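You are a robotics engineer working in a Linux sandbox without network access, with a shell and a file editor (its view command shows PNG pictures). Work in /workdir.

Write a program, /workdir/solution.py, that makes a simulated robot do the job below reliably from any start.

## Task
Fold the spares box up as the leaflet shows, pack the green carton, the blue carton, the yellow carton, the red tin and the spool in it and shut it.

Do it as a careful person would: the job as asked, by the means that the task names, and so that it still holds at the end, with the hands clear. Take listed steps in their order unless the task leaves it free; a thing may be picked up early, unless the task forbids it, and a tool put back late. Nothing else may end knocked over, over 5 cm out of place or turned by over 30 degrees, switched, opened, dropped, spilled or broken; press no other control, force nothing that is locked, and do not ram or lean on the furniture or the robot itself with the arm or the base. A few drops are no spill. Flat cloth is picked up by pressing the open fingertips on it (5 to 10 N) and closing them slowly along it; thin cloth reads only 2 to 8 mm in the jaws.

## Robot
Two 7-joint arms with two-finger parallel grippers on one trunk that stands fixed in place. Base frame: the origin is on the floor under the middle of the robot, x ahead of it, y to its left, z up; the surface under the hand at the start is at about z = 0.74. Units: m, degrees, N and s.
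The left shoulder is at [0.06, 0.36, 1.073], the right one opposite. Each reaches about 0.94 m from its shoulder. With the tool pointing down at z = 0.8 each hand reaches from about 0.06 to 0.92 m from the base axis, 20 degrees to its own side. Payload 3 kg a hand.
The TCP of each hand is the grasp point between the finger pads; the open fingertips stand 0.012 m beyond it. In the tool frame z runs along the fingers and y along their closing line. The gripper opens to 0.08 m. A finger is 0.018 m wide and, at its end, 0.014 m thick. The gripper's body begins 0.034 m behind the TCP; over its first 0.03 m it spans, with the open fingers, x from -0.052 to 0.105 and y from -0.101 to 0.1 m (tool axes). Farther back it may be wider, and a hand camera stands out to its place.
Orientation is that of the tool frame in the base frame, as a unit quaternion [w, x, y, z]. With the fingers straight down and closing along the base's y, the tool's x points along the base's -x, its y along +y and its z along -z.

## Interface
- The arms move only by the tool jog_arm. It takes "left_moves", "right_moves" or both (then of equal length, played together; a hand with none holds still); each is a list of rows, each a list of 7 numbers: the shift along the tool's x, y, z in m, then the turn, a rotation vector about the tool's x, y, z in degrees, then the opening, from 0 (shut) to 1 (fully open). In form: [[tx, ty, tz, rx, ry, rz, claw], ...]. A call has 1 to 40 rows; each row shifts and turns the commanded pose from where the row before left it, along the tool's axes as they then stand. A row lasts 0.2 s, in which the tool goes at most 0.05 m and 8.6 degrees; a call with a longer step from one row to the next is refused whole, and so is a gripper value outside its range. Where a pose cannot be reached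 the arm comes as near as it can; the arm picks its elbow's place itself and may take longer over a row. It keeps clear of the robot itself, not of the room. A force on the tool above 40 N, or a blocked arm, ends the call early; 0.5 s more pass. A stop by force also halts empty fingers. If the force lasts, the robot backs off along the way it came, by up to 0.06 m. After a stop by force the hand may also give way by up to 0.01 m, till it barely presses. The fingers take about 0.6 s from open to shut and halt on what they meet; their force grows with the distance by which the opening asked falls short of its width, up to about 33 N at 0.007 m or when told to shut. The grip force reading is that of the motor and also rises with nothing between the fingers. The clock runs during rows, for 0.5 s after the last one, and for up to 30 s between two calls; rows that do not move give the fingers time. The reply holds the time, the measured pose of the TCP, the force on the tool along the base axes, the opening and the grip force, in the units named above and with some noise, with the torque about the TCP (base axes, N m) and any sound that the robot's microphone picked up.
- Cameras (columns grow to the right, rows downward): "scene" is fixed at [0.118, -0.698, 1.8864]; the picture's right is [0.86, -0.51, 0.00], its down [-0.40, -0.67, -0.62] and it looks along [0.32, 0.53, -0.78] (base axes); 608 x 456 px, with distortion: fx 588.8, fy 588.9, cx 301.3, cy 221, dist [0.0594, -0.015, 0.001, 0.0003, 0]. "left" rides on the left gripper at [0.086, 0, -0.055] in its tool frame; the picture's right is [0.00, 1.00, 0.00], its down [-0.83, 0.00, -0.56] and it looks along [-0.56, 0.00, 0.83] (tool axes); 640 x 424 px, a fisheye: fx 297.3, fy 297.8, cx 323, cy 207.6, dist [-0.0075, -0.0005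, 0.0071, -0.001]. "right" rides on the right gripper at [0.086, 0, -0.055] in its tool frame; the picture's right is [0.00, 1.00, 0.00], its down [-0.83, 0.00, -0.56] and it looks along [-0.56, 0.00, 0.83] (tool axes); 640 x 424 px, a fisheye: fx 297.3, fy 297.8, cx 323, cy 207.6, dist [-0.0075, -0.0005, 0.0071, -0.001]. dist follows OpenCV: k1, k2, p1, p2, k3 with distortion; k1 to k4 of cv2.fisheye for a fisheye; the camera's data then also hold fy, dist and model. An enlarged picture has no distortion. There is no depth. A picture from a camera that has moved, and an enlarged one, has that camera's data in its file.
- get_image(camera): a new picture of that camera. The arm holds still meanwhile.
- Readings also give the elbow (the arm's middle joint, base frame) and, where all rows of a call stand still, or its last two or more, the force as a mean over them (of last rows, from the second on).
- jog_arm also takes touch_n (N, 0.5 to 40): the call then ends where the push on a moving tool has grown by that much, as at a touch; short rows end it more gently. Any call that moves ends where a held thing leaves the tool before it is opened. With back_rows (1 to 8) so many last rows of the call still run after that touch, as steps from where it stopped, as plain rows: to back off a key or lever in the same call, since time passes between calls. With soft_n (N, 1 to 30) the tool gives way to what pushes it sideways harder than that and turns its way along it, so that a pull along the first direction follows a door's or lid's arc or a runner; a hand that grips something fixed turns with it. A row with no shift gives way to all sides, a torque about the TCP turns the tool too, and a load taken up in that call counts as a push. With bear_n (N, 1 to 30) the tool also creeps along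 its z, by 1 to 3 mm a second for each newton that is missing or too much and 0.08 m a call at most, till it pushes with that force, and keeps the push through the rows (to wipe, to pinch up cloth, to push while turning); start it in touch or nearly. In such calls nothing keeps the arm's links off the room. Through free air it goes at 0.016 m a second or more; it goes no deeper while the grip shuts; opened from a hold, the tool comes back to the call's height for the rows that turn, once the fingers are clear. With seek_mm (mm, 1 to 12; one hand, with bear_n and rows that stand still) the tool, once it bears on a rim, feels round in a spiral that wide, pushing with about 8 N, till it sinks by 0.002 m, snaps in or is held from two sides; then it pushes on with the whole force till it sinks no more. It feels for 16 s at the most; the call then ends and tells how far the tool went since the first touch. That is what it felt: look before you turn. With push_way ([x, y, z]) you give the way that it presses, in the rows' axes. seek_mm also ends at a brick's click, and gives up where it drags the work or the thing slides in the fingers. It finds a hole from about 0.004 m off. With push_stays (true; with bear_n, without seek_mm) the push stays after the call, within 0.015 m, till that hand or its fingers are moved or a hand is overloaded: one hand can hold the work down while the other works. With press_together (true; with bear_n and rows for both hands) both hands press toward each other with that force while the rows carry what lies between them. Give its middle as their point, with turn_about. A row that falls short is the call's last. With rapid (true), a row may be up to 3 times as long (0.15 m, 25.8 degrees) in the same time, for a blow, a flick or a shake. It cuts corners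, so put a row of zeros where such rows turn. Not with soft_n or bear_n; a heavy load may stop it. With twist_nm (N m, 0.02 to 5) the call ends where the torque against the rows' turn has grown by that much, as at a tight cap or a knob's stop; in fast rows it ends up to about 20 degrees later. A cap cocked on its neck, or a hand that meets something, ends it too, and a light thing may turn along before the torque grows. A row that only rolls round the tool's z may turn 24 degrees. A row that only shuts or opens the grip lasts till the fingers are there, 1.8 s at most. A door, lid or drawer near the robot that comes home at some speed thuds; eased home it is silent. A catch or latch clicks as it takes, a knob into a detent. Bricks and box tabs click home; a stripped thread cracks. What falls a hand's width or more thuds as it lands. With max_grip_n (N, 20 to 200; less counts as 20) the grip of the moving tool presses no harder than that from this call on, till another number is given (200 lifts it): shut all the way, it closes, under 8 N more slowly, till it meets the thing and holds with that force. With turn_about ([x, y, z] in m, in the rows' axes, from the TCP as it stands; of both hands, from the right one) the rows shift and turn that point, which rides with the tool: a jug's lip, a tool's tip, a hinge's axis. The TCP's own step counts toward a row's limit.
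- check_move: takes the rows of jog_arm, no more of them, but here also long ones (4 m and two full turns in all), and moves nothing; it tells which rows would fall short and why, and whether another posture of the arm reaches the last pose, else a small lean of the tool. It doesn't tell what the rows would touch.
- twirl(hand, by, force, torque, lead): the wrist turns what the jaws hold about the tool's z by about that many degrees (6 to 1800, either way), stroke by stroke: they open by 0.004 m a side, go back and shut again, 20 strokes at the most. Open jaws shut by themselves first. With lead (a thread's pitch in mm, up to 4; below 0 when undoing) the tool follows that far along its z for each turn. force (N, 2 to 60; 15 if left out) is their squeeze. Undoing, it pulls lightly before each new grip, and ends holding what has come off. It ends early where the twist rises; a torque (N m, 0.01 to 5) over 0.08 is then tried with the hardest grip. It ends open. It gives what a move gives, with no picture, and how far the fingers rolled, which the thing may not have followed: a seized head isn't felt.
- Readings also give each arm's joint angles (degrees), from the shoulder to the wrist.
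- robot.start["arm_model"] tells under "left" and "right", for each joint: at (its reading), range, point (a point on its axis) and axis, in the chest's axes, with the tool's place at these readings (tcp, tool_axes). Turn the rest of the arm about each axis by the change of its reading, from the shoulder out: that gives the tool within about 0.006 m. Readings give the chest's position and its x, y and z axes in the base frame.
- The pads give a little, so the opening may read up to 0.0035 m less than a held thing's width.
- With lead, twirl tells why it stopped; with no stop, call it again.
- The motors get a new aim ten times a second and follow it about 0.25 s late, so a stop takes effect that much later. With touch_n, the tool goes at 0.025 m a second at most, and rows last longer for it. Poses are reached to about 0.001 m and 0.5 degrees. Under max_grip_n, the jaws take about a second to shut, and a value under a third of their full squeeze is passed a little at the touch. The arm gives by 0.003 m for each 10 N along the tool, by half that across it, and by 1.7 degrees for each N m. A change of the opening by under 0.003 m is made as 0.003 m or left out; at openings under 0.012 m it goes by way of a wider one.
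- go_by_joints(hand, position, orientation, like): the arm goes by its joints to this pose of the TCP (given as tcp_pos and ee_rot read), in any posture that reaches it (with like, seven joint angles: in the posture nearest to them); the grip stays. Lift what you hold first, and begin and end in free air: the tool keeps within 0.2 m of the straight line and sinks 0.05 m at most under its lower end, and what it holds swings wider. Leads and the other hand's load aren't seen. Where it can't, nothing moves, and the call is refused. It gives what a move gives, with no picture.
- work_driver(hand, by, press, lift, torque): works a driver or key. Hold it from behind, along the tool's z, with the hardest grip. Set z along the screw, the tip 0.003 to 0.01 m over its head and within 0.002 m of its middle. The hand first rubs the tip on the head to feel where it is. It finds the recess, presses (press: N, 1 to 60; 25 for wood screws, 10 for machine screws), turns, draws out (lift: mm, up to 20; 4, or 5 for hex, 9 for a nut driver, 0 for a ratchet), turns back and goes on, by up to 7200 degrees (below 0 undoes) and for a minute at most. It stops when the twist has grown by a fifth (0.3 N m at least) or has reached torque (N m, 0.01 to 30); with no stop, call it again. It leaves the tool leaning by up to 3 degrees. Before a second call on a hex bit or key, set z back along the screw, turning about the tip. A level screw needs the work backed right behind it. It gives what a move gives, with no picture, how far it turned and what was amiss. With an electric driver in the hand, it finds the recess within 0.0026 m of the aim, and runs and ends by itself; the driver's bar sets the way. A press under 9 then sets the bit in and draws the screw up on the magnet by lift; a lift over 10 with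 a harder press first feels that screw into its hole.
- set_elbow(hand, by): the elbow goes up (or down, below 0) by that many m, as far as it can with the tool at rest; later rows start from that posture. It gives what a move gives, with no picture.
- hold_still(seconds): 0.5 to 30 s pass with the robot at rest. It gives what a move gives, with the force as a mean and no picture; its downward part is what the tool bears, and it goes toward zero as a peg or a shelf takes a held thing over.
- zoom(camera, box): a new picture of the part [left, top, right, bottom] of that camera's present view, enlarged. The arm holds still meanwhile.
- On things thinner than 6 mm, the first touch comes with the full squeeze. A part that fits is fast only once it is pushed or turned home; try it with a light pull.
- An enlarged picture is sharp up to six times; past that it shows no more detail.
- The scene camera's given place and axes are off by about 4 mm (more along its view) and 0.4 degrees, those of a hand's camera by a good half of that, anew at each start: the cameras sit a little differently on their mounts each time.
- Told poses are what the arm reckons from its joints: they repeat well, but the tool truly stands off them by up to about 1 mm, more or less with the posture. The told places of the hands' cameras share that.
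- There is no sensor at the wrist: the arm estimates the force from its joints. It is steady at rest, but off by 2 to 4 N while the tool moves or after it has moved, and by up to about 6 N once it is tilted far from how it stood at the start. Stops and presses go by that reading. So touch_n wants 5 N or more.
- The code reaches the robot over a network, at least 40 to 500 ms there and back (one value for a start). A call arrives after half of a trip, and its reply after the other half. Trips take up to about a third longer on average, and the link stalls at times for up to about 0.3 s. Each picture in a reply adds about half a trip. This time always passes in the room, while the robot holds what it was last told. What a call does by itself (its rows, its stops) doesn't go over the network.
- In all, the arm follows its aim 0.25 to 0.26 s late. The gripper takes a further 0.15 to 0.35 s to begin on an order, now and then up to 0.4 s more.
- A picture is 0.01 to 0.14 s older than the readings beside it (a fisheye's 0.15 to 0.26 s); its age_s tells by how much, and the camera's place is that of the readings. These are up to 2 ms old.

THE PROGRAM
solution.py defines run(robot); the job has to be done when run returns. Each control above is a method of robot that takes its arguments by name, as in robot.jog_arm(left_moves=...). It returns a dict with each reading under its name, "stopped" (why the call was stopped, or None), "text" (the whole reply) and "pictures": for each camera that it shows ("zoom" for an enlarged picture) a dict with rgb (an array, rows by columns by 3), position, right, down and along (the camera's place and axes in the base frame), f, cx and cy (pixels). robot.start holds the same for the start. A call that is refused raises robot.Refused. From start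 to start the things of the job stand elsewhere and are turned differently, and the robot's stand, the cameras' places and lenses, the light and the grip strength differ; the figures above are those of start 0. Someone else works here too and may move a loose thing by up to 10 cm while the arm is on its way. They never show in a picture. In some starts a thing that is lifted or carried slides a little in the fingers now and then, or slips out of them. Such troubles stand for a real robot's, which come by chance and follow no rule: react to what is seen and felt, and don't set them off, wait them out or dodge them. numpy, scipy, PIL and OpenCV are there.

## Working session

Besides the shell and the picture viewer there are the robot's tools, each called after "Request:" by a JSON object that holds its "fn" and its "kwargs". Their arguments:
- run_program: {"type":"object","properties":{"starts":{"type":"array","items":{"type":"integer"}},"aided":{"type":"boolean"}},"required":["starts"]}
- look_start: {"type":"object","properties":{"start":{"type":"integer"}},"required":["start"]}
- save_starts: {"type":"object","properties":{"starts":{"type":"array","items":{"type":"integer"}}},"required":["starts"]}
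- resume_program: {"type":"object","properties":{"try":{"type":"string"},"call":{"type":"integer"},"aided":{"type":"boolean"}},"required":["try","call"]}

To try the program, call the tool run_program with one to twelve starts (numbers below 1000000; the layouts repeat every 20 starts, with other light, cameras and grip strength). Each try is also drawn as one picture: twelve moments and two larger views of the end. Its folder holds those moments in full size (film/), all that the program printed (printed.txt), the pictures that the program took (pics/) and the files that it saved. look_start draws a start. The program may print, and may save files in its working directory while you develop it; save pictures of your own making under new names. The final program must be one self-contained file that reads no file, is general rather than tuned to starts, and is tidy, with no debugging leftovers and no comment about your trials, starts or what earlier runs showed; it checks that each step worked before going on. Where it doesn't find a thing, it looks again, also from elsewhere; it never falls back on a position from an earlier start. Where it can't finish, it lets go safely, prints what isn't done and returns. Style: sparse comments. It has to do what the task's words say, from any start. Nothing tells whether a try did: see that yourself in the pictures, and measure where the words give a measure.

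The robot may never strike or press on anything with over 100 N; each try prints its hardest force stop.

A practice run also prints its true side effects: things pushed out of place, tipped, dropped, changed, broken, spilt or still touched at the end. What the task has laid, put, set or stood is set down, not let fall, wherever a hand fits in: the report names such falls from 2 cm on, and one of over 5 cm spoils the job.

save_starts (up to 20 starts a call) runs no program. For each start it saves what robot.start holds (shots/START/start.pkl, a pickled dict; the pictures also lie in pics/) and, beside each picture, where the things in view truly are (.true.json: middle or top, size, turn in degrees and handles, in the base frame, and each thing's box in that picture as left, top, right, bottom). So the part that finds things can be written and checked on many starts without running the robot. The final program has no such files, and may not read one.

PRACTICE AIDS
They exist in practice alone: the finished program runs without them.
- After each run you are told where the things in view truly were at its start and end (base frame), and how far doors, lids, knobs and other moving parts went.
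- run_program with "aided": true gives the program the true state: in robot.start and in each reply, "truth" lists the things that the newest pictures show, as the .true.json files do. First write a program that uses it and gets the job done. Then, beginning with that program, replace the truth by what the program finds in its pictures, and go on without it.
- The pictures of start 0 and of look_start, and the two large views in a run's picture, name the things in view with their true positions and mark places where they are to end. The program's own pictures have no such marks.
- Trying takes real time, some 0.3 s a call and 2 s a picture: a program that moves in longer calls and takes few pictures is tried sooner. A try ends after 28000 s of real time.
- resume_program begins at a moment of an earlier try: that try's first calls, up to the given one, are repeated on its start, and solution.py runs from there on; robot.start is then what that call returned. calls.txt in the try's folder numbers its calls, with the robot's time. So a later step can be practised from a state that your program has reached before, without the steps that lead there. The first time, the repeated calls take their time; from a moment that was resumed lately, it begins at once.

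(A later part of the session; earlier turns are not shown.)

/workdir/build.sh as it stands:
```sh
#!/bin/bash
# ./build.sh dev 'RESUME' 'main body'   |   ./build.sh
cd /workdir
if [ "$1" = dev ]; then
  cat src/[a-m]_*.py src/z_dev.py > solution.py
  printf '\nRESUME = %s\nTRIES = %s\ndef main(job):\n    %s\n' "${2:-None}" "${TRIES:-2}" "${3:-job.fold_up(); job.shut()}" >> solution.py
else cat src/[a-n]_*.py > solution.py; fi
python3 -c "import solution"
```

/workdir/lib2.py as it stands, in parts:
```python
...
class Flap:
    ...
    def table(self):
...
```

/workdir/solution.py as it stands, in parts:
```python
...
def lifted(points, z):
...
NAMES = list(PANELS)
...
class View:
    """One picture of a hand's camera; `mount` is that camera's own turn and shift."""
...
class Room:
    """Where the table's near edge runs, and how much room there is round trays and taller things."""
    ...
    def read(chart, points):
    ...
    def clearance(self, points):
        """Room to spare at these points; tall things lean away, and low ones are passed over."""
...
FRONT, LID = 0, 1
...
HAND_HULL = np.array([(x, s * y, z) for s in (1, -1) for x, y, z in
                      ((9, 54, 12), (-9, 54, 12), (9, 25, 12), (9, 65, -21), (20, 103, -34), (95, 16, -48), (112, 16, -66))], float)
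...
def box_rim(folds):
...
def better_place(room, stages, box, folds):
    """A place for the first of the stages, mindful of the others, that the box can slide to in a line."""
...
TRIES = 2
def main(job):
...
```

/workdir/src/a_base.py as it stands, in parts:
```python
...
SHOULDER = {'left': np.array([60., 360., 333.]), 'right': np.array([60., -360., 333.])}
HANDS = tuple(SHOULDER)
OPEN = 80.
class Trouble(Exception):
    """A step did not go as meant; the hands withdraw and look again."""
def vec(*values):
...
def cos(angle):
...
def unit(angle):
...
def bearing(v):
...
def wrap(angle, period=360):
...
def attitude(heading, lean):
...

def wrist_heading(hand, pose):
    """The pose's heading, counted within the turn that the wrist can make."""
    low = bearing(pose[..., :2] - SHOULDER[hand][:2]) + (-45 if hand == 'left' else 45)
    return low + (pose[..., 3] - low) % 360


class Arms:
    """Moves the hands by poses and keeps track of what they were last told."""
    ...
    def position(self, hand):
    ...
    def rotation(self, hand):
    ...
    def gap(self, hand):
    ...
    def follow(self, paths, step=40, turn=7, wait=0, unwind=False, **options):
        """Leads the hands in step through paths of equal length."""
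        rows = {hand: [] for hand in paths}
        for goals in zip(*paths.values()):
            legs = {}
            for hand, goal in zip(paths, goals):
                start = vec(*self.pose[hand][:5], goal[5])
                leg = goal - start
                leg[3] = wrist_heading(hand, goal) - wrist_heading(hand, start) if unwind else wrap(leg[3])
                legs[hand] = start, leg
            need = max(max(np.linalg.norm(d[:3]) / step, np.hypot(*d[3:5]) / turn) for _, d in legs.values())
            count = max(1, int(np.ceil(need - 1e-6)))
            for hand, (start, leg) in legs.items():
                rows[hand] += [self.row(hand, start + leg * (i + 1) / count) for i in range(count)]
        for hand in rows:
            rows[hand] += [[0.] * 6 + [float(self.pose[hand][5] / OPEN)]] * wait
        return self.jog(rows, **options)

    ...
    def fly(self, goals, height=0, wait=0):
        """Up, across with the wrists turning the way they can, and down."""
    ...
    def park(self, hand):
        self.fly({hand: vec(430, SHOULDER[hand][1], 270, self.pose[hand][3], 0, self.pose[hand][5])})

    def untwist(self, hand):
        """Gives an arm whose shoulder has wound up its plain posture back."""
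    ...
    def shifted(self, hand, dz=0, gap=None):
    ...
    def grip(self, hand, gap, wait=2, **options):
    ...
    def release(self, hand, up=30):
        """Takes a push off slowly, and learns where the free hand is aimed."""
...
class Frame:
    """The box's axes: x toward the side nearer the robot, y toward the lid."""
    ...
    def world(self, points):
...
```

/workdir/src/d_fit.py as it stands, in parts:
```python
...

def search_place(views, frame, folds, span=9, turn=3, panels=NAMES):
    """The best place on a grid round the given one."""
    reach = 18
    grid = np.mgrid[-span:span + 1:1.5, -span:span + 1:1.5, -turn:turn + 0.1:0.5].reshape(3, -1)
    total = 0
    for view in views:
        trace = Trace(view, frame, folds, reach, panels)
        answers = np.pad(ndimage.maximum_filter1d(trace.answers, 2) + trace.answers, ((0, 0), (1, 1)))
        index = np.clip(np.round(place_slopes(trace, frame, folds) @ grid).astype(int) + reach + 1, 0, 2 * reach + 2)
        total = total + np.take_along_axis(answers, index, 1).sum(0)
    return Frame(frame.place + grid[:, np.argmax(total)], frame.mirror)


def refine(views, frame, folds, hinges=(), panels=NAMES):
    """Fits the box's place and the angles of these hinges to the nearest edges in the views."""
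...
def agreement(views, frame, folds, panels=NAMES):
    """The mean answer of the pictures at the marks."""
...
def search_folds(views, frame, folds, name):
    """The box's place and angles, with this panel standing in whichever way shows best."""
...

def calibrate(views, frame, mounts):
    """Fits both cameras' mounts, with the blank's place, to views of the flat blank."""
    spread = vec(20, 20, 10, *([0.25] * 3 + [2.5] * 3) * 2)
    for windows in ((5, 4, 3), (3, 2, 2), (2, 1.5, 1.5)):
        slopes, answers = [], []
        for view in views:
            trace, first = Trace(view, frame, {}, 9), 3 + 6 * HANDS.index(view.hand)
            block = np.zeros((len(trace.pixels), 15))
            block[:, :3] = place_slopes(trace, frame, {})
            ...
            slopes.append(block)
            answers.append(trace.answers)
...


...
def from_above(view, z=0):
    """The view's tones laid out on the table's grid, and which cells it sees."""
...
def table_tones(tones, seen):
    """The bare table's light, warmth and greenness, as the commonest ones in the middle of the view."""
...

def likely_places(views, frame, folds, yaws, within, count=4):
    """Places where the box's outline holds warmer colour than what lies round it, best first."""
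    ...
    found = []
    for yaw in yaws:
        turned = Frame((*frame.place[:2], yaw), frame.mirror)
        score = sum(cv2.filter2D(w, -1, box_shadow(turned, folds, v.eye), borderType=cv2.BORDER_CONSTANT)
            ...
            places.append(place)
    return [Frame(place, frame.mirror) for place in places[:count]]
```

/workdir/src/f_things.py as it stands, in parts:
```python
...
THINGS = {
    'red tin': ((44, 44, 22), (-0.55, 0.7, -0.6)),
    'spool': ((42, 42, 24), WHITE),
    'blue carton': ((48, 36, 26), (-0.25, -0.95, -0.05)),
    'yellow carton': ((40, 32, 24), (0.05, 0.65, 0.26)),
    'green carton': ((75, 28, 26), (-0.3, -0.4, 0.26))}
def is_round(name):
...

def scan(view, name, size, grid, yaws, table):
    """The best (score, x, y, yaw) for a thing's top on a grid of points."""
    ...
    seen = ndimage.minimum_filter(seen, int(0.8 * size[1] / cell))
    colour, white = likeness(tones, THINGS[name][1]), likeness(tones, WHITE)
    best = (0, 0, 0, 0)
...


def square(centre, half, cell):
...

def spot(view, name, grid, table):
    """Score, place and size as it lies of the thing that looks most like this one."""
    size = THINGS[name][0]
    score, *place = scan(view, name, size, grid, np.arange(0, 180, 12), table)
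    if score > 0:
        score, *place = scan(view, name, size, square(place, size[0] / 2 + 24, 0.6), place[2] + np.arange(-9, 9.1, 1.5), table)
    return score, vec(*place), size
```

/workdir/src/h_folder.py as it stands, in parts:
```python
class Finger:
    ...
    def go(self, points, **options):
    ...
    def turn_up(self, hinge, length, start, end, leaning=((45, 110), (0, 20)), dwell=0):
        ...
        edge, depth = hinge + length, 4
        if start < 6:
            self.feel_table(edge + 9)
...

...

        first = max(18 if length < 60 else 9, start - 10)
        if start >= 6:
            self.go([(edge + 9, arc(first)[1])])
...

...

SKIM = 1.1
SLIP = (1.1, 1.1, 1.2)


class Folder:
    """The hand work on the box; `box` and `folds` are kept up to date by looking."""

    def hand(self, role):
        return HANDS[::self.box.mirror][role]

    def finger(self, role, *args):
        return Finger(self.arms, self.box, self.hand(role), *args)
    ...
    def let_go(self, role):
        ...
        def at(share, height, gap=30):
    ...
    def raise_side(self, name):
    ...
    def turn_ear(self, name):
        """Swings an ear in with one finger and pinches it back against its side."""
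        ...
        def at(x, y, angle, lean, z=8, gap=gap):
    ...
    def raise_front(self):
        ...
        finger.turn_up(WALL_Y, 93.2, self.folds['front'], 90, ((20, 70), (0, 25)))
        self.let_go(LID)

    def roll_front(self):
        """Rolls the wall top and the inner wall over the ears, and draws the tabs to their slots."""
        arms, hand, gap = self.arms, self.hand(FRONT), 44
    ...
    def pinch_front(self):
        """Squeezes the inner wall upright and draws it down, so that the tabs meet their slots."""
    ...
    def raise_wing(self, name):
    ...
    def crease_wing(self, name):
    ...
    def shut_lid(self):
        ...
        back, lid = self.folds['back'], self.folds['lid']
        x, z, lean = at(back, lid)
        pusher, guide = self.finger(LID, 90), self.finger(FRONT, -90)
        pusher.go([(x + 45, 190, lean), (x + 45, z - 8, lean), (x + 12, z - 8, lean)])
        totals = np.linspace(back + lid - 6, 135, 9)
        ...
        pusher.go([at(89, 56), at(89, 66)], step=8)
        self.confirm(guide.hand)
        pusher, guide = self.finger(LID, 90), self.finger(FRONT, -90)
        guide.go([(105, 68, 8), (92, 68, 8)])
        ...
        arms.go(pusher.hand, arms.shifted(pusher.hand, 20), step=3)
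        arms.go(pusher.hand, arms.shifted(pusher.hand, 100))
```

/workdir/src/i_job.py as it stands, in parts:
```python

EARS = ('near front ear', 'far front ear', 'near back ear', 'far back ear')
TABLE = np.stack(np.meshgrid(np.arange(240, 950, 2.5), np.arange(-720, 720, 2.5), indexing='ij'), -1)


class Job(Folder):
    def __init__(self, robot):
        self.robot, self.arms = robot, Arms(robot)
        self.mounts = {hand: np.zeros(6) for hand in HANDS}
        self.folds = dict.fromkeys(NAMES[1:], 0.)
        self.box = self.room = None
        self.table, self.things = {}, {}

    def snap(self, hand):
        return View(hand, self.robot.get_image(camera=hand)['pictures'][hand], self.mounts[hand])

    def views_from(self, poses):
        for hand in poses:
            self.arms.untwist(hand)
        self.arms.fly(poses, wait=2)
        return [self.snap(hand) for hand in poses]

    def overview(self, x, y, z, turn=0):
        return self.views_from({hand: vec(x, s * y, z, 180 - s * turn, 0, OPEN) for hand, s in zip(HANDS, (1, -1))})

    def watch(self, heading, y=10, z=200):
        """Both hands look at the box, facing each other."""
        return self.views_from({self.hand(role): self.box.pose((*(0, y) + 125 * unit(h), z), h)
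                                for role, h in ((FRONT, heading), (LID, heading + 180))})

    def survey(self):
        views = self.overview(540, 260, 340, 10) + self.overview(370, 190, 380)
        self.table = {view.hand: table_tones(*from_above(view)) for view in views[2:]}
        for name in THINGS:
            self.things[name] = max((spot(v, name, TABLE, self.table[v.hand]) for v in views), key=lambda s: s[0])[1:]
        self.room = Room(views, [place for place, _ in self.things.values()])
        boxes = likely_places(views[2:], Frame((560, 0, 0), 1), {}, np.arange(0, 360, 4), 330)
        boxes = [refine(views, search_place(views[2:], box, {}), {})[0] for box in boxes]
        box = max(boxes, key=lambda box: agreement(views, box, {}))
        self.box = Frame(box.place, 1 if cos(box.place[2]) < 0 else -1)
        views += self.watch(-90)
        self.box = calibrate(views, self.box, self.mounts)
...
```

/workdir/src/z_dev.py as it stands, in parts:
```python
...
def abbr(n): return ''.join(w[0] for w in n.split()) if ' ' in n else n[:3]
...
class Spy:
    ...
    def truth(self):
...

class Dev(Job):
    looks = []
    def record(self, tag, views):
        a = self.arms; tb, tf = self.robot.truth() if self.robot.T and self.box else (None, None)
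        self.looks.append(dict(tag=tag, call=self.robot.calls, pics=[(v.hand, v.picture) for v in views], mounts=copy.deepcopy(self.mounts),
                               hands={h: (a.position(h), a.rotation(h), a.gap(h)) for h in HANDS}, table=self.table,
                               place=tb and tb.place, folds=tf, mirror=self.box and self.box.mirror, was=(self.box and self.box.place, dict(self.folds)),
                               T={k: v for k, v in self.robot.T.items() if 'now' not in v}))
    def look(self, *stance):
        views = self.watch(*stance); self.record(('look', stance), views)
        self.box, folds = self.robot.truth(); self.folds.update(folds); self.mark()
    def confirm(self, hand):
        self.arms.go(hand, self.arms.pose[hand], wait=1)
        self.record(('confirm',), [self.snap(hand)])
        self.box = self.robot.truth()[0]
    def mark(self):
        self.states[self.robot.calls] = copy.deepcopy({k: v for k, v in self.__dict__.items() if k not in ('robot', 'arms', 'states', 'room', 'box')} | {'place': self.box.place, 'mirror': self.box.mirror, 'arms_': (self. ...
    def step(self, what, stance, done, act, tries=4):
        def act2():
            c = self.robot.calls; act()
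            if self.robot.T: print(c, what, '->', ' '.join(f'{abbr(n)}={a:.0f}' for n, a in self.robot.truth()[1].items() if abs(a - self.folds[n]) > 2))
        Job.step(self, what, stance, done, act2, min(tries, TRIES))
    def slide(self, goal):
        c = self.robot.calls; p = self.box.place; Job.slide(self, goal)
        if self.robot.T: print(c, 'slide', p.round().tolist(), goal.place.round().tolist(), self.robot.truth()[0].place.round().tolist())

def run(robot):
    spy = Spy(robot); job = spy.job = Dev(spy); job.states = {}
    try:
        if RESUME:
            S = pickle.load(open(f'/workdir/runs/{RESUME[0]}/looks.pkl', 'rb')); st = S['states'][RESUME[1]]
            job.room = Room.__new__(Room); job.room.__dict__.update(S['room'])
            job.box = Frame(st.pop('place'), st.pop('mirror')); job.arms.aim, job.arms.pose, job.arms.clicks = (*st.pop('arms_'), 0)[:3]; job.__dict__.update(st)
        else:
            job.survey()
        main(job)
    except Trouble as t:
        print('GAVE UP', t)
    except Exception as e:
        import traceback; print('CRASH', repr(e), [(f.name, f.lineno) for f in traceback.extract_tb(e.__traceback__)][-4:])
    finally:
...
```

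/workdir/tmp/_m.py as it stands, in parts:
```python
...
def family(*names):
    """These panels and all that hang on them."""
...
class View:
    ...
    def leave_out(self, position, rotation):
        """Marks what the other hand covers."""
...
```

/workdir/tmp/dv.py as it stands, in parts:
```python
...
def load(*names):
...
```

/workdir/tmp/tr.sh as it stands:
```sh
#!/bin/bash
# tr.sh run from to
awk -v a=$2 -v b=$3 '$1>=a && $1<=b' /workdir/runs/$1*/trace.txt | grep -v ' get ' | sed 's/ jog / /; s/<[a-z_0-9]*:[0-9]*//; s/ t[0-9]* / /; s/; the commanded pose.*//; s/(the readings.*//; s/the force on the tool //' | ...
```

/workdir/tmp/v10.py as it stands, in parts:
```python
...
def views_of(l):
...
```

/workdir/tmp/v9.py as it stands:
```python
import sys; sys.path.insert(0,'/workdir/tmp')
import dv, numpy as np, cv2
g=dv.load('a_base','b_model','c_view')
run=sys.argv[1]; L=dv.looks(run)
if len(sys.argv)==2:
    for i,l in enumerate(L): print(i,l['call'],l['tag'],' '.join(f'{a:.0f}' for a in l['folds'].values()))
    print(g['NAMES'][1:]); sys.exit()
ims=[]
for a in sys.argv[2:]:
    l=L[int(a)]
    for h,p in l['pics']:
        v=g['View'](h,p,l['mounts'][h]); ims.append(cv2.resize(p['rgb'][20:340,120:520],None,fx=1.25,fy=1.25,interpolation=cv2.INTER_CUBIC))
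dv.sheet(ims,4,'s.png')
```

View /workdir/tmp/s.png

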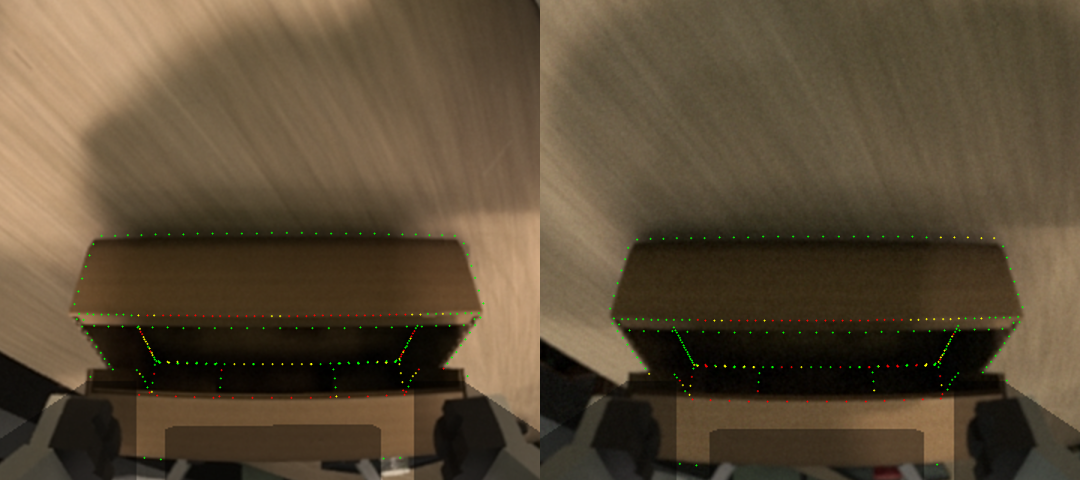

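```bash
cd /workdir
python3 - <<'E'
p='src/d_fit.py'; s=open(p).read()
s=s.replace('''def calibrate(''','''def fit_box(views, guesses, folds, moved, loose):
    """Agreement, place and angles of the box, of which one panel may have been moved and the loose ones may have shifted."""
    steady = [name for name in NAMES if name not in family(moved)]
    frames = [refine(views, search_place(views, frame, folds, steady), folds, (), steady)[0] for frame in guesses]
    frame = max(frames, key=lambda frame: agreement(views, frame, folds, steady))
    if moved:
        frame, folds = search_folds(views, frame, folds, moved)
    frame, folds = refine(views, frame, folds, [name for name in loose if abs(folds[name]) > 3])
    return agreement(views, frame, folds), frame, folds


def calibrate(''')
s=s.replace("def search_place(views, frame, folds, span=9, turn=3, panels=NAMES):","def search_place(views, frame, folds, panels=NAMES):")
s=s.replace("grid = np.mgrid[-span:span + 1:1.5, -span:span + 1:1.5, -turn:turn + 0.1:0.5].reshape(3, -1)","grid = np.mgrid[-9:10:1.5, -9:10:1.5, -3:3.1:0.5].reshape(3, -1)")
s=s.replace("def likely_places(views, frame, folds, yaws, within, count=4):","def likely_places(views, frame, folds, turn, within):")
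s=s.replace("    for yaw in yaws:\n        turned","    for yaw in frame.place[2] + np.arange(-turn, turn, 4):\n        turned")
s=s.replace("places[:count]]","places[:4]]")
open(p,'w').write(s)

p='src/a_base.py'; s=open(p).read()
s=s.replace("vec(430, SHOULDER[hand][1], 270,","vec(420, 1.2 * SHOULDER[hand][1], 270,")
open(p,'w').write(s)

p='src/f_things.py'; s=open(p).read()
s=s.replace("def scan(view, name, size, grid, yaws, table):","def scan(view, name, size, grid, yaws, table, others):")
s=s.replace("""    colour, white = likeness""","""    for other in others:
        seen &= np.linalg.norm(grid - other[:2], axis=-1) > 24
    colour, white = likeness""")
s=s.replace("def spot(view, name, grid, table):","def spot(view, name, grid, table, others=()):")
s=s.replace("np.arange(0, 180, 12), table)","np.arange(0, 180, 12), table, others)").replace("np.arange(-9, 9.1, 1.5), table)","np.arange(-9, 9.1, 1.5), table, others)")
open(p,'w').write(s)

p='src/h_folder.py'; s=open(p).read()
s=s.replace("if start < 6:","if start < 9:").replace("if start >= 6:","if start >= 9:")
s=s.replace("        self.confirm(guide.hand)\n","        self.folds.update(back=89, lid=65)\n        self.confirm(guide.hand, 12, ('front', 'top'))\n")
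s=s.replace("""        arms.go(pusher.hand, arms.shifted(pusher.hand, 100))
""","""        self.folds.update(lid=93, flap=87)
        arms.go(pusher.hand, arms.shifted(pusher.hand, 100))
""")
s=s.replace("""        self.let_go(LID)
        self.pinch_front()
""","""        self.let_go(LID)
        self.pinch_front()
        self.folds.update(dict.fromkeys(WALLED, 89))
""")
s=s.replace("SKIM = 1.1\n","SKIM = 1.1\nWALLED = ('front', 'top', 'inner', 'near side', 'far side', 'near front ear', 'far front ear')\n")
open(p,'w').write(s)

p='src/i_job.py'
open(p,'w').write('''

EARS = ('near front ear', 'far front ear', 'near back ear', 'far back ear')
TABLE = np.stack(np.meshgrid(np.arange(240, 950, 2.5), np.arange(-720, 720, 2.5), indexing='ij'), -1)


class Eyes:
    """Keeps `box`, `folds` and `things` up to date from the hands' cameras."""

    def __init__(self, robot):
        self.robot, self.arms = robot, Arms(robot)
        self.mounts = {hand: np.zeros(6) for hand in HANDS}
        self.folds, self.loose = dict.fromkeys(NAMES[1:], 0.), NAMES[1:]
        self.box = self.room = self.last_look = None
        self.table, self.things = {}, {}

    def hand(self, role):
        return HANDS[::self.box.mirror][role]

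    def snap(self, hand):
        arms, other = self.arms, HANDS[1 - HANDS.index(hand)]
        view = View(hand, self.robot.get_image(camera=hand)['pictures'][hand], self.mounts[hand], arms.gap(hand))
        view.leave_out(arms.position(other), arms.rotation(other))
        return view

    def views_from(self, poses):
        for hand in poses:
            self.arms.untwist(hand)
        self.arms.fly(poses, wait=2)
        return [self.snap(hand) for hand in poses]

    def overview(self, x=370, y=190, z=380, turn=0):
        return self.views_from({hand: vec(x, s * y, z, 180 - s * turn, 0, OPEN) for hand, s in zip(HANDS, (1, -1))})

    def watch(self, heading, y=10, z=200):
        """Both hands look at the box, facing each other."""
        return self.views_from({self.hand(role): self.box.pose((*(0, y) + 125 * unit(h), z), h)
                                for role, h in ((FRONT, heading), (LID, heading + 180))})

    def survey(self):
        """Finds the blank, the things and what is in the way, and fits the cameras' mounts."""
        for shift in (0, 50, -30):
            views = self.overview(540 + shift, 260, 340, 10) + self.overview(370 + shift)
            fit, box, _ = fit_box(views, likely_places(views[2:], Frame((560, 0, 180), 1), {}, 180, 330), {}, None, ())
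            if fit > 0.12:
                break
        else:
            raise Trouble('the blank was not found')
        self.table = {view.hand: table_tones(*from_above(view)) for view in views[2:]}
        self.search_table(views, THINGS)
        self.room = Room(views, [place for place, _ in self.things.values()])
        self.box = Frame(box.place, 1 if cos(box.place[2]) < 0 else -1)
        self.box = calibrate(views + self.watch(-90), self.box, self.mounts)

    def search_table(self, views, names):
        for name in sorted(names, key=is_round):
            spots = [spot(view, name, TABLE, self.table[view.hand], self.others(name)) for view in views]
            self.things[name] = max(spots, key=lambda found: found[0])[1:]

    def others(self, name):
        return [place for other, (place, _) in self.things.items() if other != name]

    def look(self, stance, moved=None):
        """Finds the box again, and how a panel that was moved now stands."""
        if self.last_look == (stance, self.arms.reply['t']):
            return
        lost = False
        for _ in range(5):
            views = self.overview() if lost else self.watch(*stance)
            fit, box, folds = fit_box(views, [self.box], self.folds, moved, self.loose)
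            if fit < 0.3:
                guesses = [box] + likely_places(views, self.box, self.folds, 44, 150 + 100 * lost)
                fit, box, folds = fit_box(views, guesses, self.folds, moved, self.loose)
            settled = not lost and np.linalg.norm(box.origin - self.box.origin) < 35
            lost = fit < 0.22 - 0.07 * lost
            if not lost:
                self.box = box
                if settled:
                    self.last_look = stance, self.arms.reply['t']
                    return self.folds.update(folds)
        raise Trouble('the box was not found')

    def confirm(self, hand, allowed=8, panels=NAMES):
        """Makes sure from where a hand is that the box has stayed in place."""
        self.arms.go(hand, self.arms.pose[hand], wait=1)
        views = [self.snap(hand)]
        box = refine(views, search_place(views, self.box, self.folds, panels), self.folds, (), panels)[0]
        shift = np.linalg.norm((box.place - self.box.place) * (1, 1, 2))
        if shift > allowed or agreement(views, box, self.folds, panels) < 0.15:
            raise Trouble('the box is not where it was')
        return box
''')
s=open('src/h_folder.py').read()
s=s.replace('''class Folder:
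    """The hand work on the box; `box` and `folds` are kept up to date by looking."""

    def hand(self, role):
        return HANDS[::self.box.mirror][role]

''','''class Folder(Eyes):
    """The hand work on the box."""

''')
s=s.replace("        self.confirm(guide.hand, 12,","        self.box = self.confirm(guide.hand, 14,")
s=s.replace("""        x, z, lean = at(back, lid)
        pusher, guide = self.finger(LID, 90), self.finger(FRONT, -90)
""","""        x, z, lean = at(back, lid)
""")
open('src/j_folder.py','w').write(s)
import os; os.remove('src/h_folder.py'); os.rename('src/i_job.py','src/h_eyes.py')

open('src/k_packer.py','w').write('''

ACROSS = {'blue carton': 38, 'yellow carton': -42, 'red tin': 39, 'spool': -42, 'green carton': -4}
GRIP_Z, OVER_WALLS = 23., 78.


def grip_width(name, size):
    return size[1] if name == 'green carton' else size[0]


def spare_room(pose, points):
    """How far the points keep from the fingers and from the body, camera and wrist above them."""
    local, half = (points - pose[:3]) @ attitude(*pose[3:5]), pose[5] / 2
    local[:, 1] = abs(local[:, 1])
    parts = (((-9, half, -34), (9, half + 14, 12)), ((-9, half, -34), (9, half + 25, -12)),
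             ((-20, 0, -300), (20, 103, -34)), ((-52, 0, -300), (112, 30, -44)))
    return min(np.maximum(low - local, local - high).max(1).min() for low, high in parts)


class Packer(Folder):
    """The hand work on the things."""

    def slot(self, name):
        """Cartons and round things make two rows, with the long carton between them."""
        row = self.box.mirror * (-1 if is_round(name) else 1)
        depth = self.things[name][1][1]
        return vec(ACROSS[name], 2.5 + row * (2 if name == 'green carton' else 52.5 - depth / 2), 0)

    def lid_top(self):
        return box_rim(self.folds)[:, 2].max()

    def packer(self, name):
        return self.hand(LID if self.box.local(vec(*self.things[name][0][:2], 0))[1] > 90 * self.box.mirror * (-1 if is_round(name) else 1) else FRONT)

    def grasp(self, name, hand):
        """The grasp that leaves the hand most room."""
        (x, y, yaw), size = self.things[name]
        rings = [place[:2] + unit(np.arange(0, 360, 30)) * 22 for place in self.others(name)]
        points = np.vstack([self.box.world(box_rim(self.folds)), lifted(np.vstack(rings), 28)])
        easy = vec(x, y, 0, self.box.heading(90 if hand == self.hand(LID) else -90))

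        def cost(pose):
            hull = pose[:3] + HAND_HULL @ attitude(*pose[3:5]).T
            room = min(spare_room(pose, points), self.room.clearance(hull[hull[:, 2] > 40]).min(), 15)
            twist = wrist_heading(hand, pose) - wrist_heading(hand, easy)
            return 0.02 * abs(twist) - room + 50 * (wrist_slack(hand, pose) < 0)

        headings = np.arange(0, 360, 15) if is_round(name) else yaw + vec(0, 180) + 90 * (name != 'green carton')
        return min((vec(x, y, GRIP_Z, heading, 0, min(OPEN, grip_width(name, size) + spare))
                    for heading in headings for spare in (26, 12)), key=cost)

    def find(self, name, hand):
        """Looks closely at a thing; where it is gone, looks round from higher up."""
        for attempt in range(6):
            place, pose = self.things[name][0], self.grasp(name, hand)
            by_lid = np.linalg.norm(self.box.local(vec(*place[:2], 0)) - (0, 150, 0)) < 230
            hover = vec(*place[:2] - 35 * unit(pose[3]), max(120, (self.lid_top() + 20) * by_lid), pose[3], 0, OPEN)
            self.arms.fly({hand: hover}, self.lid_top() + 35, wait=2)
            score, found, size = spot(self.snap(hand), name, square(place, 130, 2), self.table[hand], self.others(name))
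            if score > 0.3:
                self.things[name] = found, size
                if np.linalg.norm(found[:2] - place[:2]) < 30:
                    return
                continue
            hover[2] = 300
            views = self.views_from({hand: hover}) if attempt < 1 else self.overview(540, 260, 340, 10) + self.overview()
            self.search_table(views, [name])
            self.arms.park(HANDS[1 - HANDS.index(hand)])
        raise Trouble(f'the {name} was not found')

    def holds(self, hand):
        return self.arms.gap(hand) > 15 > self.arms.pose[hand][5]

    def pick(self, name, hand):
        arms, pose = self.arms, self.grasp(name, hand)
        arms.go(hand, pose + (0, 0, arms.pose[hand][2] - GRIP_Z, 0, 0, 0), pose + (0, 0, 45, 0, 0, 0), unwind=True)
        if arms.go(hand, pose, touch_n=8):
            raise Trouble(f'the fingers met something beside the {name}')
        arms.grip(hand, 0, wait=3)
        if abs(arms.gap(hand) + 1.5 - grip_width(name, self.things[name][1])) > 5:
            arms.grip(hand, pose[5])
            raise Trouble(f'the {name} was missed')

    def way_in(self, hand, goal):
        """Low poses from the thing's place to the goal, passing beside the raised lid."""
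        start = self.arms.shifted(hand, OVER_WALLS - GRIP_Z)
        x, y, _ = self.box.local(start[:3])
        if y < 90:
            return [start, goal]
        start[2] = height = self.lid_top() + (45 if x > -125 and y < 260 else -18)
        beside = [self.box.pose((-145, ahead, height - 12), 90, 0, 0) for ahead in (min(y, 270), 80)]
        over = self.box.pose((-100, self.box.local(goal[:3])[1], OVER_WALLS - 12), 90, 0, 0)
        return [start, *(vec(*pose[:3], *goal[3:]) for pose in (*beside, over)), goal]

    def set_down(self, hand, pose, width):
        """Lowers the load till it stands, and lets go of it."""
        arms = self.arms
        arms.go(hand, vec(*pose[:2], GRIP_Z - 2.5, *pose[3:]), touch_n=6)
        if arms.position(hand)[2] > GRIP_Z + 14:
            raise Trouble('the load met something on its way down')
        arms.grip(hand, width + 4)
        arms.go(hand, arms.shifted(hand, 45), step=15)

    def stow(self, name, hand):
        arms, width = self.arms, grip_width(name, self.things[name][1])
        heading = 90 if hand == self.hand(LID) else -90

        def above_slot():
            return self.box.pose(self.slot(name) + (0, 0, OVER_WALLS - 12), heading, 0, 0)

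        self.pick(name, hand)
        way = self.way_in(hand, above_slot())
        try:
            arms.go(hand, way[0], step=15)
            arms.go(hand, *way[1:], step=25, unwind=True)
            self.confirm(hand)
            self.set_down(hand, above_slot(), width)
        except Trouble:
            arms.go(hand, arms.pose[hand], wait=3)
            if self.holds(hand):
                arms.go(hand, arms.shifted(hand, max(0, OVER_WALLS - arms.pose[hand][2])), *way[-2::-1], step=25, unwind=True)
                self.set_down(hand, way[0], width)
            raise
        finally:
            self.things[name] = vec(*arms.position(hand)[:2], arms.pose[hand][3] + 90 * (name != 'green carton')), self.things[name][1]

    def is_packed(self, name):
        x, y, _ = self.box.local(vec(*self.things[name][0][:2], 0)) - self.slot(name)
        return np.hypot(x, y) < 9
''')

open('src/m_job.py','w').write('''

class Job(Packer):
    def step(self, what, stance, panel, done, act, tries=4):
        """Looks, acts and looks again until the step is seen to be done."""
        for attempt in range(tries + 1):
            try:
                self.look(stance, panel if attempt else None)
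                if done():
                    return
                if attempt < tries:
                    act()
            except Trouble as trouble:
                print(f'{what}: {trouble}')
                self.withdraw()
        raise Trouble(f'could not {what}')

    def withdraw(self):
        for hand in sorted(HANDS, key=lambda hand: hand == self.arms.pressing[0]):
            with suppress(Trouble):
                self.arms.release(hand, 25)
                self.arms.go(hand, self.arms.shifted(hand, 60) + (0, SHOULDER[hand][1] / 12, 0, 0, 0, 0))

    def make_room(self, *stages):
        for _ in range(3):
            goal = better_place(self.room, stages, self.box, self.folds)
            if goal is None:
                return
            try:
                self.slide(goal)
            except Trouble as trouble:
                print(f'slide the box: {trouble}')
                self.withdraw()
            self.look((-90,))

    def fold_walls(self):
        folds = self.folds
        self.make_room('sides', 'ears', 'front')
        for name in ('near side', 'far side'):
            self.step(f'raise the {name}', (0,), name, lambda: folds[name] > 68, lambda: self.raise_side(name))
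        self.make_room('ears', 'front')
        for name in EARS:
            self.step(f'turn in the {name}', (-90,), name, lambda: folds[name] > 72, lambda: self.turn_ear(name))
        self.make_room('front')
        self.step('raise the front wall', (-90,), 'front', lambda: folds['front'] > 22, self.raise_front)
        self.step('roll the front wall', (-90,), 'front',
                  lambda: folds['front'] > 80 and folds['top'] + folds['inner'] > 165, self.roll_front)
        self.step('seat the front wall', (-90,), 'front', lambda: self.arms.clicks >= 2, self.seat_front)
        folds.update(dict.fromkeys(WALLED, 89.5))
        self.loose = [name for name in self.loose if name not in WALLED]

    def fold_lid(self):
        folds = self.folds
        self.make_room('wings', 'lid')
        for name in ('far wing', 'near wing'):
            self.step(f'raise the {name}', (0, 160), name, lambda: folds[name] > 35, lambda: self.raise_wing(name))
            self.step(f'crease the {name}', (0, 160), name, lambda: folds[name] > 77, lambda: self.crease_wing(name))
        self.make_room('lid')
        self.step('fold the flap', (-90, 120), 'flap', lambda: folds['flap'] > 40, self.raise_flap)
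        self.step('raise the back wall', (-90, 90, 240), 'back', lambda: folds['back'] > 18, self.raise_lid)

    def pack(self, name):
        for attempt in range(5):
            try:
                if attempt:
                    self.look((-90, 70, 240))
                hand = HANDS[is_round(name)]
                self.arms.untwist(hand)
                self.arms.park(HANDS[not is_round(name)])
                self.find(name, hand)
                if not self.is_packed(name):
                    self.stow(name, hand)
                    self.find(name, hand)
                if self.is_packed(name):
                    return
            except Trouble as trouble:
                print(f'pack the {name}: {trouble}')
                self.withdraw()
        raise Trouble(f'could not pack the {name}')

    def shut(self):
        self.step('shut the lid', (-90, 70, 240), 'back', lambda: self.folds['back'] + self.folds['lid'] > 174, self.shut_lid)

    def work(self):
        self.fold_walls()
        self.fold_lid()
        for name in ACROSS:
            self.pack(name)
        self.shut()
''')
s=open('src/k_packer.py').read()
a=s.index('    def packer(self'); b=s.index('    def grasp(self'); s=s[:a]+s[b:]
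open('src/k_packer.py','w').write(s)
p='src/a_base.py'; s=open(p).read()
s=s.replace('''def wrist_heading(hand, pose):
    """The pose's heading, counted within the turn that the wrist can make."""
    low = bearing(pose[..., :2] - SHOULDER[hand][:2]) + (-45 if hand == 'left' else 45)
    return low + (pose[..., 3] - low) % 360
''','''def wrist_turn(hand, pose):
    """How far the wrist is turned from the middle of its range, which ends at 164 either way."""
    return wrap(pose[3] - bearing(pose[:2] - SHOULDER[hand][:2]) - (135 if hand == 'left' else 225))
''')
s=s.replace("""                leg[3] = wrist_heading(hand, goal) - wrist_heading(hand, start) if unwind else wrap(leg[3])
""","""                turned = (wrist_turn(hand, goal) - wrist_turn(hand, start)) * unwind
                leg[3] = turned + wrap(leg[3] - turned)
""")
open(p,'w').write(s)
p='src/k_packer.py'; s=open(p).read()
s=s.replace("""            twist = wrist_heading(hand, pose) - wrist_heading(hand, easy)
            return 0.02 * abs(twist) - room + 50 * (wrist_slack(hand, pose) < 0)""","""            turn = wrist_turn(hand, pose)
            return 0.02 * abs(turn - wrist_turn(hand, easy)) - room + max(abs(turn) - 135, 0)""")
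open(p,'w').write(s)

p='src/z_dev.py'; s=open(p).read()
a=s.index('class Dev(Job):'); b=s.index('def run(robot):')
s=s[:a]+'''class Dev(Job):
    looks = []
    def note(self, *a): print('   #', *a, file=self.robot.log, flush=True)
    def snap(self, hand):
        v = Job.snap(self, hand); self.shots.append(v); return v
    def record(self, tag, was):
        a = self.arms; tb, tf = self.robot.truth() if self.robot.T and self.box else (None, None)
        self.looks.append(dict(tag=tag, call=self.robot.calls, pics=[(v.hand, v.picture) for v in self.shots[-2:]], mounts=copy.deepcopy(self.mounts),
                               hands={h: (a.position(h), a.rotation(h), a.gap(h)) for h in HANDS}, table=self.table,
                               place=tb and tb.place, folds=tf, mirror=self.box and self.box.mirror, was=was, got=(self.box.place, dict(self.folds)),
                               things=dict(self.things), T={k: v for k, v in self.robot.T.items() if 'now' not in v}))
        return tb, tf
    def look(self, stance, moved=None):
        was = self.box.place, dict(self.folds); self.shots = []
        try: Job.look(self, stance, moved)
        finally:
            if self.shots:
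                tb, tf = self.record(('look', stance, moved), was)
                msg = f'look {len(self.shots)} fit {agreement(self.shots[-2:], self.box, self.folds):.2f} ' + ' '.join(f'{abbr(n)}={a:.0f}' for n, a in self.folds.items() if abs(a - was[1][n]) > 3)
                if tb:
                    e = self.box.place - tb.place; e[2] = wrap(e[2]); bad = [f'{abbr(n)}={self.folds[n]:.0f}/{tf[n]:.0f}' for n in tf if abs(tf[n] - self.folds[n]) > 14]
                    msg += f' err {e.round(1)} {bad}'
                    if bad or abs(e).max() > 3.5: print(self.robot.calls, msg)
                self.note(msg)
        self.mark()
    def confirm(self, hand, *a):
        was = self.box.place, dict(self.folds); self.shots = []
        try:
            box = Job.confirm(self, hand, *a); self.note(f'confirm {agreement(self.shots, box, self.folds, *a[1:]):.2f}', box.local(self.box.origin).round(1)); return box
        finally: self.record(('confirm', *a), was)
    def find(self, name, hand):
        was = self.things[name]; self.shots = []
        try: Job.find(self, name, hand)
        finally:
            self.record(('find', name), was); t = self.robot.T.get(name); p = self.things[name][0]
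            msg = f"find {name} {len(self.shots)} score {spot(self.shots[-1], name, square(p, 60, 2), self.table[hand])[0]:.2f} local {self.box.local(vec(*p[:2], 0)).round()}"
            if t: msg += f" err {(p[:2] - np.array(t['centre'][:2]) * 1000).round(1)} {wrap(p[2] - t['yaw'], 180):.0f}"
            self.note(msg)
        self.mark()
    def mark(self):
        self.states[self.robot.calls] = copy.deepcopy({k: v for k, v in self.__dict__.items() if k not in ('robot', 'arms', 'states', 'room', 'box', 'shots')} | {'place': self.box.place, 'mirror': self.box.mirror, 'arms_': (self.arms.aim, self.arms.pose, self.arms.clicks)})
    def step(self, what, stance, panel, done, act, tries=4):
        count = [0]
        def act2():
            count[0] += 1; self.note(what)
            if count[0] > 1: print(self.robot.calls, 'again:', what, {abbr(n): round(self.folds[n]) for n in family(panel)})
            act()
        Job.step(self, what, stance, panel, done, act2, min(tries, TRIES))
    def slide(self, goal):
        self.note('slide', self.box.place.round(), goal.place.round()); Job.slide(self, goal)
    def withdraw(self):
        print('  at call', self.robot.calls); Job.withdraw(self)

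'''+s[b:]
s=s.replace("job.states = {}\n","job.states = {}; job.shots = []\n").replace("        main(job)\n","        main(job); print('DONE', spy.calls)\n")
open(p,'w').write(s)
E
sed -i 's/job.fold_up(); job.shut()/job.work()/' build.sh
sed -i "s/^awk -v a=\$2 -v b=\$3 '\$1>=a && \$1<=b'/awk -v a=\$2 -v b=\$3 '{if (\$1!=\"#\") n=\$1} n>=a \&\& n<=b'/" tmp/tr.sh; cat tmp/tr.sh
./build.sh dev None && python3 -m pyflakes solution.py 2>/dev/null | head; python3 - <<'E'
import pickle
print(sorted(pickle.load(open('/workdir/runs/068_start45/looks.pkl','rb'))['states']))
E
```

```text
#!/bin/bash
# tr.sh run from to
awk -v a=$2 -v b=$3 '{if ($1!="#") n=$1} n>=a && n<=b' /workdir/runs/$1*/trace.txt | grep -v ' get ' | sed 's/ jog / /; s/<[a-z_0-9]*:[0-9]*//; s/ t[0-9]* / /; s/; the commanded pose.*//; s/(the readings.*//; s/the force on the tool //' | cut -c1-${4:-210}
[366, 396, 399, 417, 420, 444]
```

Request:
{"fn": "run_program", "kwargs": {"starts": [46], "aided": true}}

```text
start 46: the program ran to its end; ended at 210 s after 112 calls; force stops 0; side effects: none; picture: runs/069_start46/film.png
truly, at the start (base frame, m): spares box middle [0.597, -0.031, 0.741], turned 148.0 degrees; green carton middle [0.631, 0.254, 0.757], turned -99.0 degrees; spares box inside top [0.596, -0.033, 0.743], turned 148.0 degrees; blue carton middle [0.553, 0.267, 0.757], turned -99.0 degrees; yellow carton middle [0.479, 0.279, 0.756], turned -99.0 degrees; red tin middle [0.619, -0.475, 0.755], turned 101.0 degrees; spool middle [0.717, -0.455, 0.756], turned 101.0 degrees; spares box right front ear middle [0.551, 0.107, 0.741], turned to -0.0 degrees (shut 90.0, open 0.0); grey spares tray middle [0.557, 0.266, 0.747], turned -99.0 degrees; spares box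 inner wall middle [0.672, 0.088, 0.741], turned to -0.0 degrees (shut 90.0, open 0.0); spares box wall top middle [0.659, 0.067, 0.741], turned to -0.0 degrees (shut 90.0, open 0.0); spares box front wall middle [0.645, 0.046, 0.741], turned to -0.0 degrees (shut 90.0, open 0.0); spares box left lid wing middle [0.59, -0.238, 0.741], turned to 0.0 degrees (shut 90.0, open 0.0); spares box right side middle [0.501, 0.029, 0.741], turned to 0.0 degrees (shut 90.0, open 0.0); spares box left back ear middle [0.646, -0.167, 0.741], turned to 0.0 degrees (shut 90.0, open 0.0); black spares tray middle [0.668, -0.465, 0.747], turned 101.0 degrees
truly, at the end (base frame, m): spares box middle [0.544, -0.022, 0.742], turned 163.0 degrees; green carton middle [0.631, 0.254, 0.757], turned -99.0 degrees; spares box inside top [0.544, -0.024, 0.743], turned 163.0 degrees; blue carton middle [0.553, 0.267, 0.757], turned -99.0 degrees; yellow carton middle [0.479, 0.279, 0.756], turned -99.0 degrees; red tin middle [0.619, -0.475, 0.755], turned 101.0 degrees; spool middle [0.717, -0.455, 0.756], turned 101.0 degrees; spares box wall top middle [0.577, 0.089, 0.742], turned to -0.1 degrees (shut 90.0, open 0.0); spares box front wall middle [0.57, 0.065, 0.742], turned to -0.0 degrees (shut 90.0, open 0.0); spares box inner wall middle [0.584, 0.112, 0.742], turned to 0.1 degrees (shut 90.0, open 0.0); spares box lid middle [0.494, -0.191, 0.741], turned to 0.0 degrees (shut 90.0, open 0.0); spares box left front ear middle [0.666, 0.038, 0.762], turned to -11.1 degrees (shut 90.0, open 0.0); spares box back wall middle [0.518, -0.109, 0.742], turned to -0.0 degrees (shut 90.0, open 0.0); spares box right front ear middle [0.475, 0.095, 0.762], turned to -12.9 degrees (shut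 90.0, open 0.0); spares box right back ear middle [0.423, -0.08, 0.762], turned to -12.9 degrees (shut 90.0, open 0.0); spares box left back ear middle [0.613, -0.136, 0.762], turned to -11.2 degrees (shut 90.0, open 0.0)
truly, parts that move: spares box right front ear turns from 90 (shut) to 0 (open) degrees: -0 at the start, -31.6 to -0 on the way, -12.9 at the end; spares box inner wall turns from 90 (shut) to 0 (open) degrees: -0 at the start, -0 to 0.2 on the way, 0.1 at the end; spares box wall top turns from 90 (shut) to 0 (open) degrees: -0 at the start, -0.1 to -0 on the way, -0.1 at the end; spares box front wall turns from 90 (shut) to 0 (open) degrees: -0 at the start, -0 to -0 on the way, -0 at the end; spares box left lid wing turns from 90 (shut) to 0 (open) degrees: 0 at the start, 0 to 0.1 on the way, 0.1 at the end; spares box right side turns from 90 (shut) to 0 (open) degrees: 0 at the start, 0 to 147.5 on the way, 83.6 at the end; spares box left back ear turns from 90 (shut) to 0 (open) degrees: 0 at the start, -27.9 to 0.1 on the way, -11.2 at the end; spares box lid flap turns from 90 (shut) to 0 (open) degrees: 0 at the start, 0 to 0.1 on the way, 0.1 at the end
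raise the near side: the box was not found
  at call 24
GAVE UP the box was not found
```

```bash
cd /workdir && grep "#" runs/069*/trace.txt | cut -c1-200; python3 tmp/v9.py 069; cat > tmp/v14.py <<'E'
import sys; sys.path.insert(0,'/workdir/tmp')
from v10 import *
run=sys.argv[1]; L=dv.looks(run)
for i in map(int,sys.argv[2:]):
    l=L[i]; V=views_of(l); place,folds=l['was']; fr=Frame(place,l['mirror'])
    print(l['tag'],'was',place.round(1),'true',l['place'].round(1),'agree true',round(agreement(V,Frame(l['place'],l['mirror']),l['folds']),2))
    r=fit_box(V,[fr],folds,l['tag'][2],NAMES[1:]); print(round(r[0],2),r[1].place.round(1))
    G=likely_places(V,fr,folds,44,150); print([q.place.round() for q in G])
    r=fit_box(V,G,folds,l['tag'][2],NAMES[1:]); print(round(r[0],2),r[1].place.round(1), {h:m.round(1) for h,m in l['mounts'].items()})
E
python3 tmp/v14.py 069 0 1 2
```

```text
   # look 10 fit 0.38  err [ 0.1 -0.8 -0. ] []
   # look 2 fit 0.47  err [ 1.3 -0.9 -0. ] []
   # raise the near side
   # confirm 0.48 [-0.1  0.1  0. ]
   # look 2 fit 0.48 ns=83 nfe=-12 nbe=-12 err [ 1.  -0.8 -0.1] []
   # raise the far side
   # confirm 0.49 [0.5 0.1 0. ]
   # look 2 fit 0.47 fs=81 ffe=-10 fbe=-10 err [ 0.7 -0.4 -0.2] []
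   # slide [600. -32. 148.] [538. -21. 164.]
   # look 10 fit 0.42  err [ 0.4 -1.3 -0.1] []
0 24 ('look', (0,), None) -0 -0 -0 -0 -0 0 0 -0 0 0 0 -0 0 0
1 31 ('look', (0,), 'near side') -0 -0 -0 -0 -0 0 0 -0 0 0 0 -0 0 0
2 37 ('confirm',) 0 -0 -0 0 -0 0 0 -0 0 0 0 0 0 0
3 61 ('look', (0,), 'near side') 0 -0 -0 0 -0 0 84 -13 -13 -0 0 0 0 0
4 67 ('confirm',) 0 -0 -0 0 -0 0 84 -13 -13 -0 0 0 0 0
5 90 ('look', (0,), 'far side') 0 -0 -0 0 -0 0 84 -13 -13 -0 83 -11 -11 0
6 112 ('look', (-90,), None) -0 -0 0 -0 0 0 84 -13 -13 0 83 -11 -11 0
['front', 'top', 'inner', 'back', 'lid', 'flap', 'near side', 'near front ear', 'near back ear', 'near wing', 'far side', 'far front ear', 'far back ear', 'far wing']
('look', (0,), None) was [597.5 -31.4 148. ] true [597. -31. 148.] agree true 0.32
0.07 [594.2 -38.7 147.8]
[array([600., -32., 148.]), array([600., -36., 140.]), array([596., -32., 156.]), array([608., -36., 132.])]
0.06 [594.4 -38.4 147.8] {'left': array([-0. , -0. ,  0. , -1.3,  0.7, -2.7]), 'right': array([-0.1, -0.5, -0. ,  1.5, -0.1, -0.9])}
('look', (0,), 'near side') was [597.1 -31.8 148. ] true [597. -31. 148.] agree true 0.33
0.47 [598.3 -31.9 148. ]
[array([600., -32., 148.]), array([600., -36., 140.]), array([596., -32., 156.]), array([608., -36., 132.])]
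0.47 [598.3 -31.9 148. ] {'left': array([-0. , -0. ,  0. , -1.3,  0.7, -2.7]), 'right': array([-0.1, -0.5, -0. ,  1.5, -0.1, -0.9])}
('confirm',) was [598.3 -31.9 148. ] true [598. -31. 148.] agree true 0.47Traceback (most recent call last):
  File "/workdir/tmp/v14.py", line 7, in <module>
    r=fit_box(V,[fr],folds,l['tag'][2],NAMES[1:]); print(round(r[0],2),r[1].place.round(1))
                           ~~~~~~~~^^^
IndexError: tuple index out of range
```

```bash
cd /workdir && python3 - <<'E'
p='src/d_fit.py'; s=open(p).read()
s=s.replace("if name not in family(moved)]","if not moved or name not in family(moved)]")
open(p,'w').write(s)
import pickle
print(sorted(pickle.load(open('/workdir/runs/069_start46/looks.pkl','rb'))['states']))
E
./build.sh dev '("069_start46",90)'
```

```text
[31, 61, 90]
```

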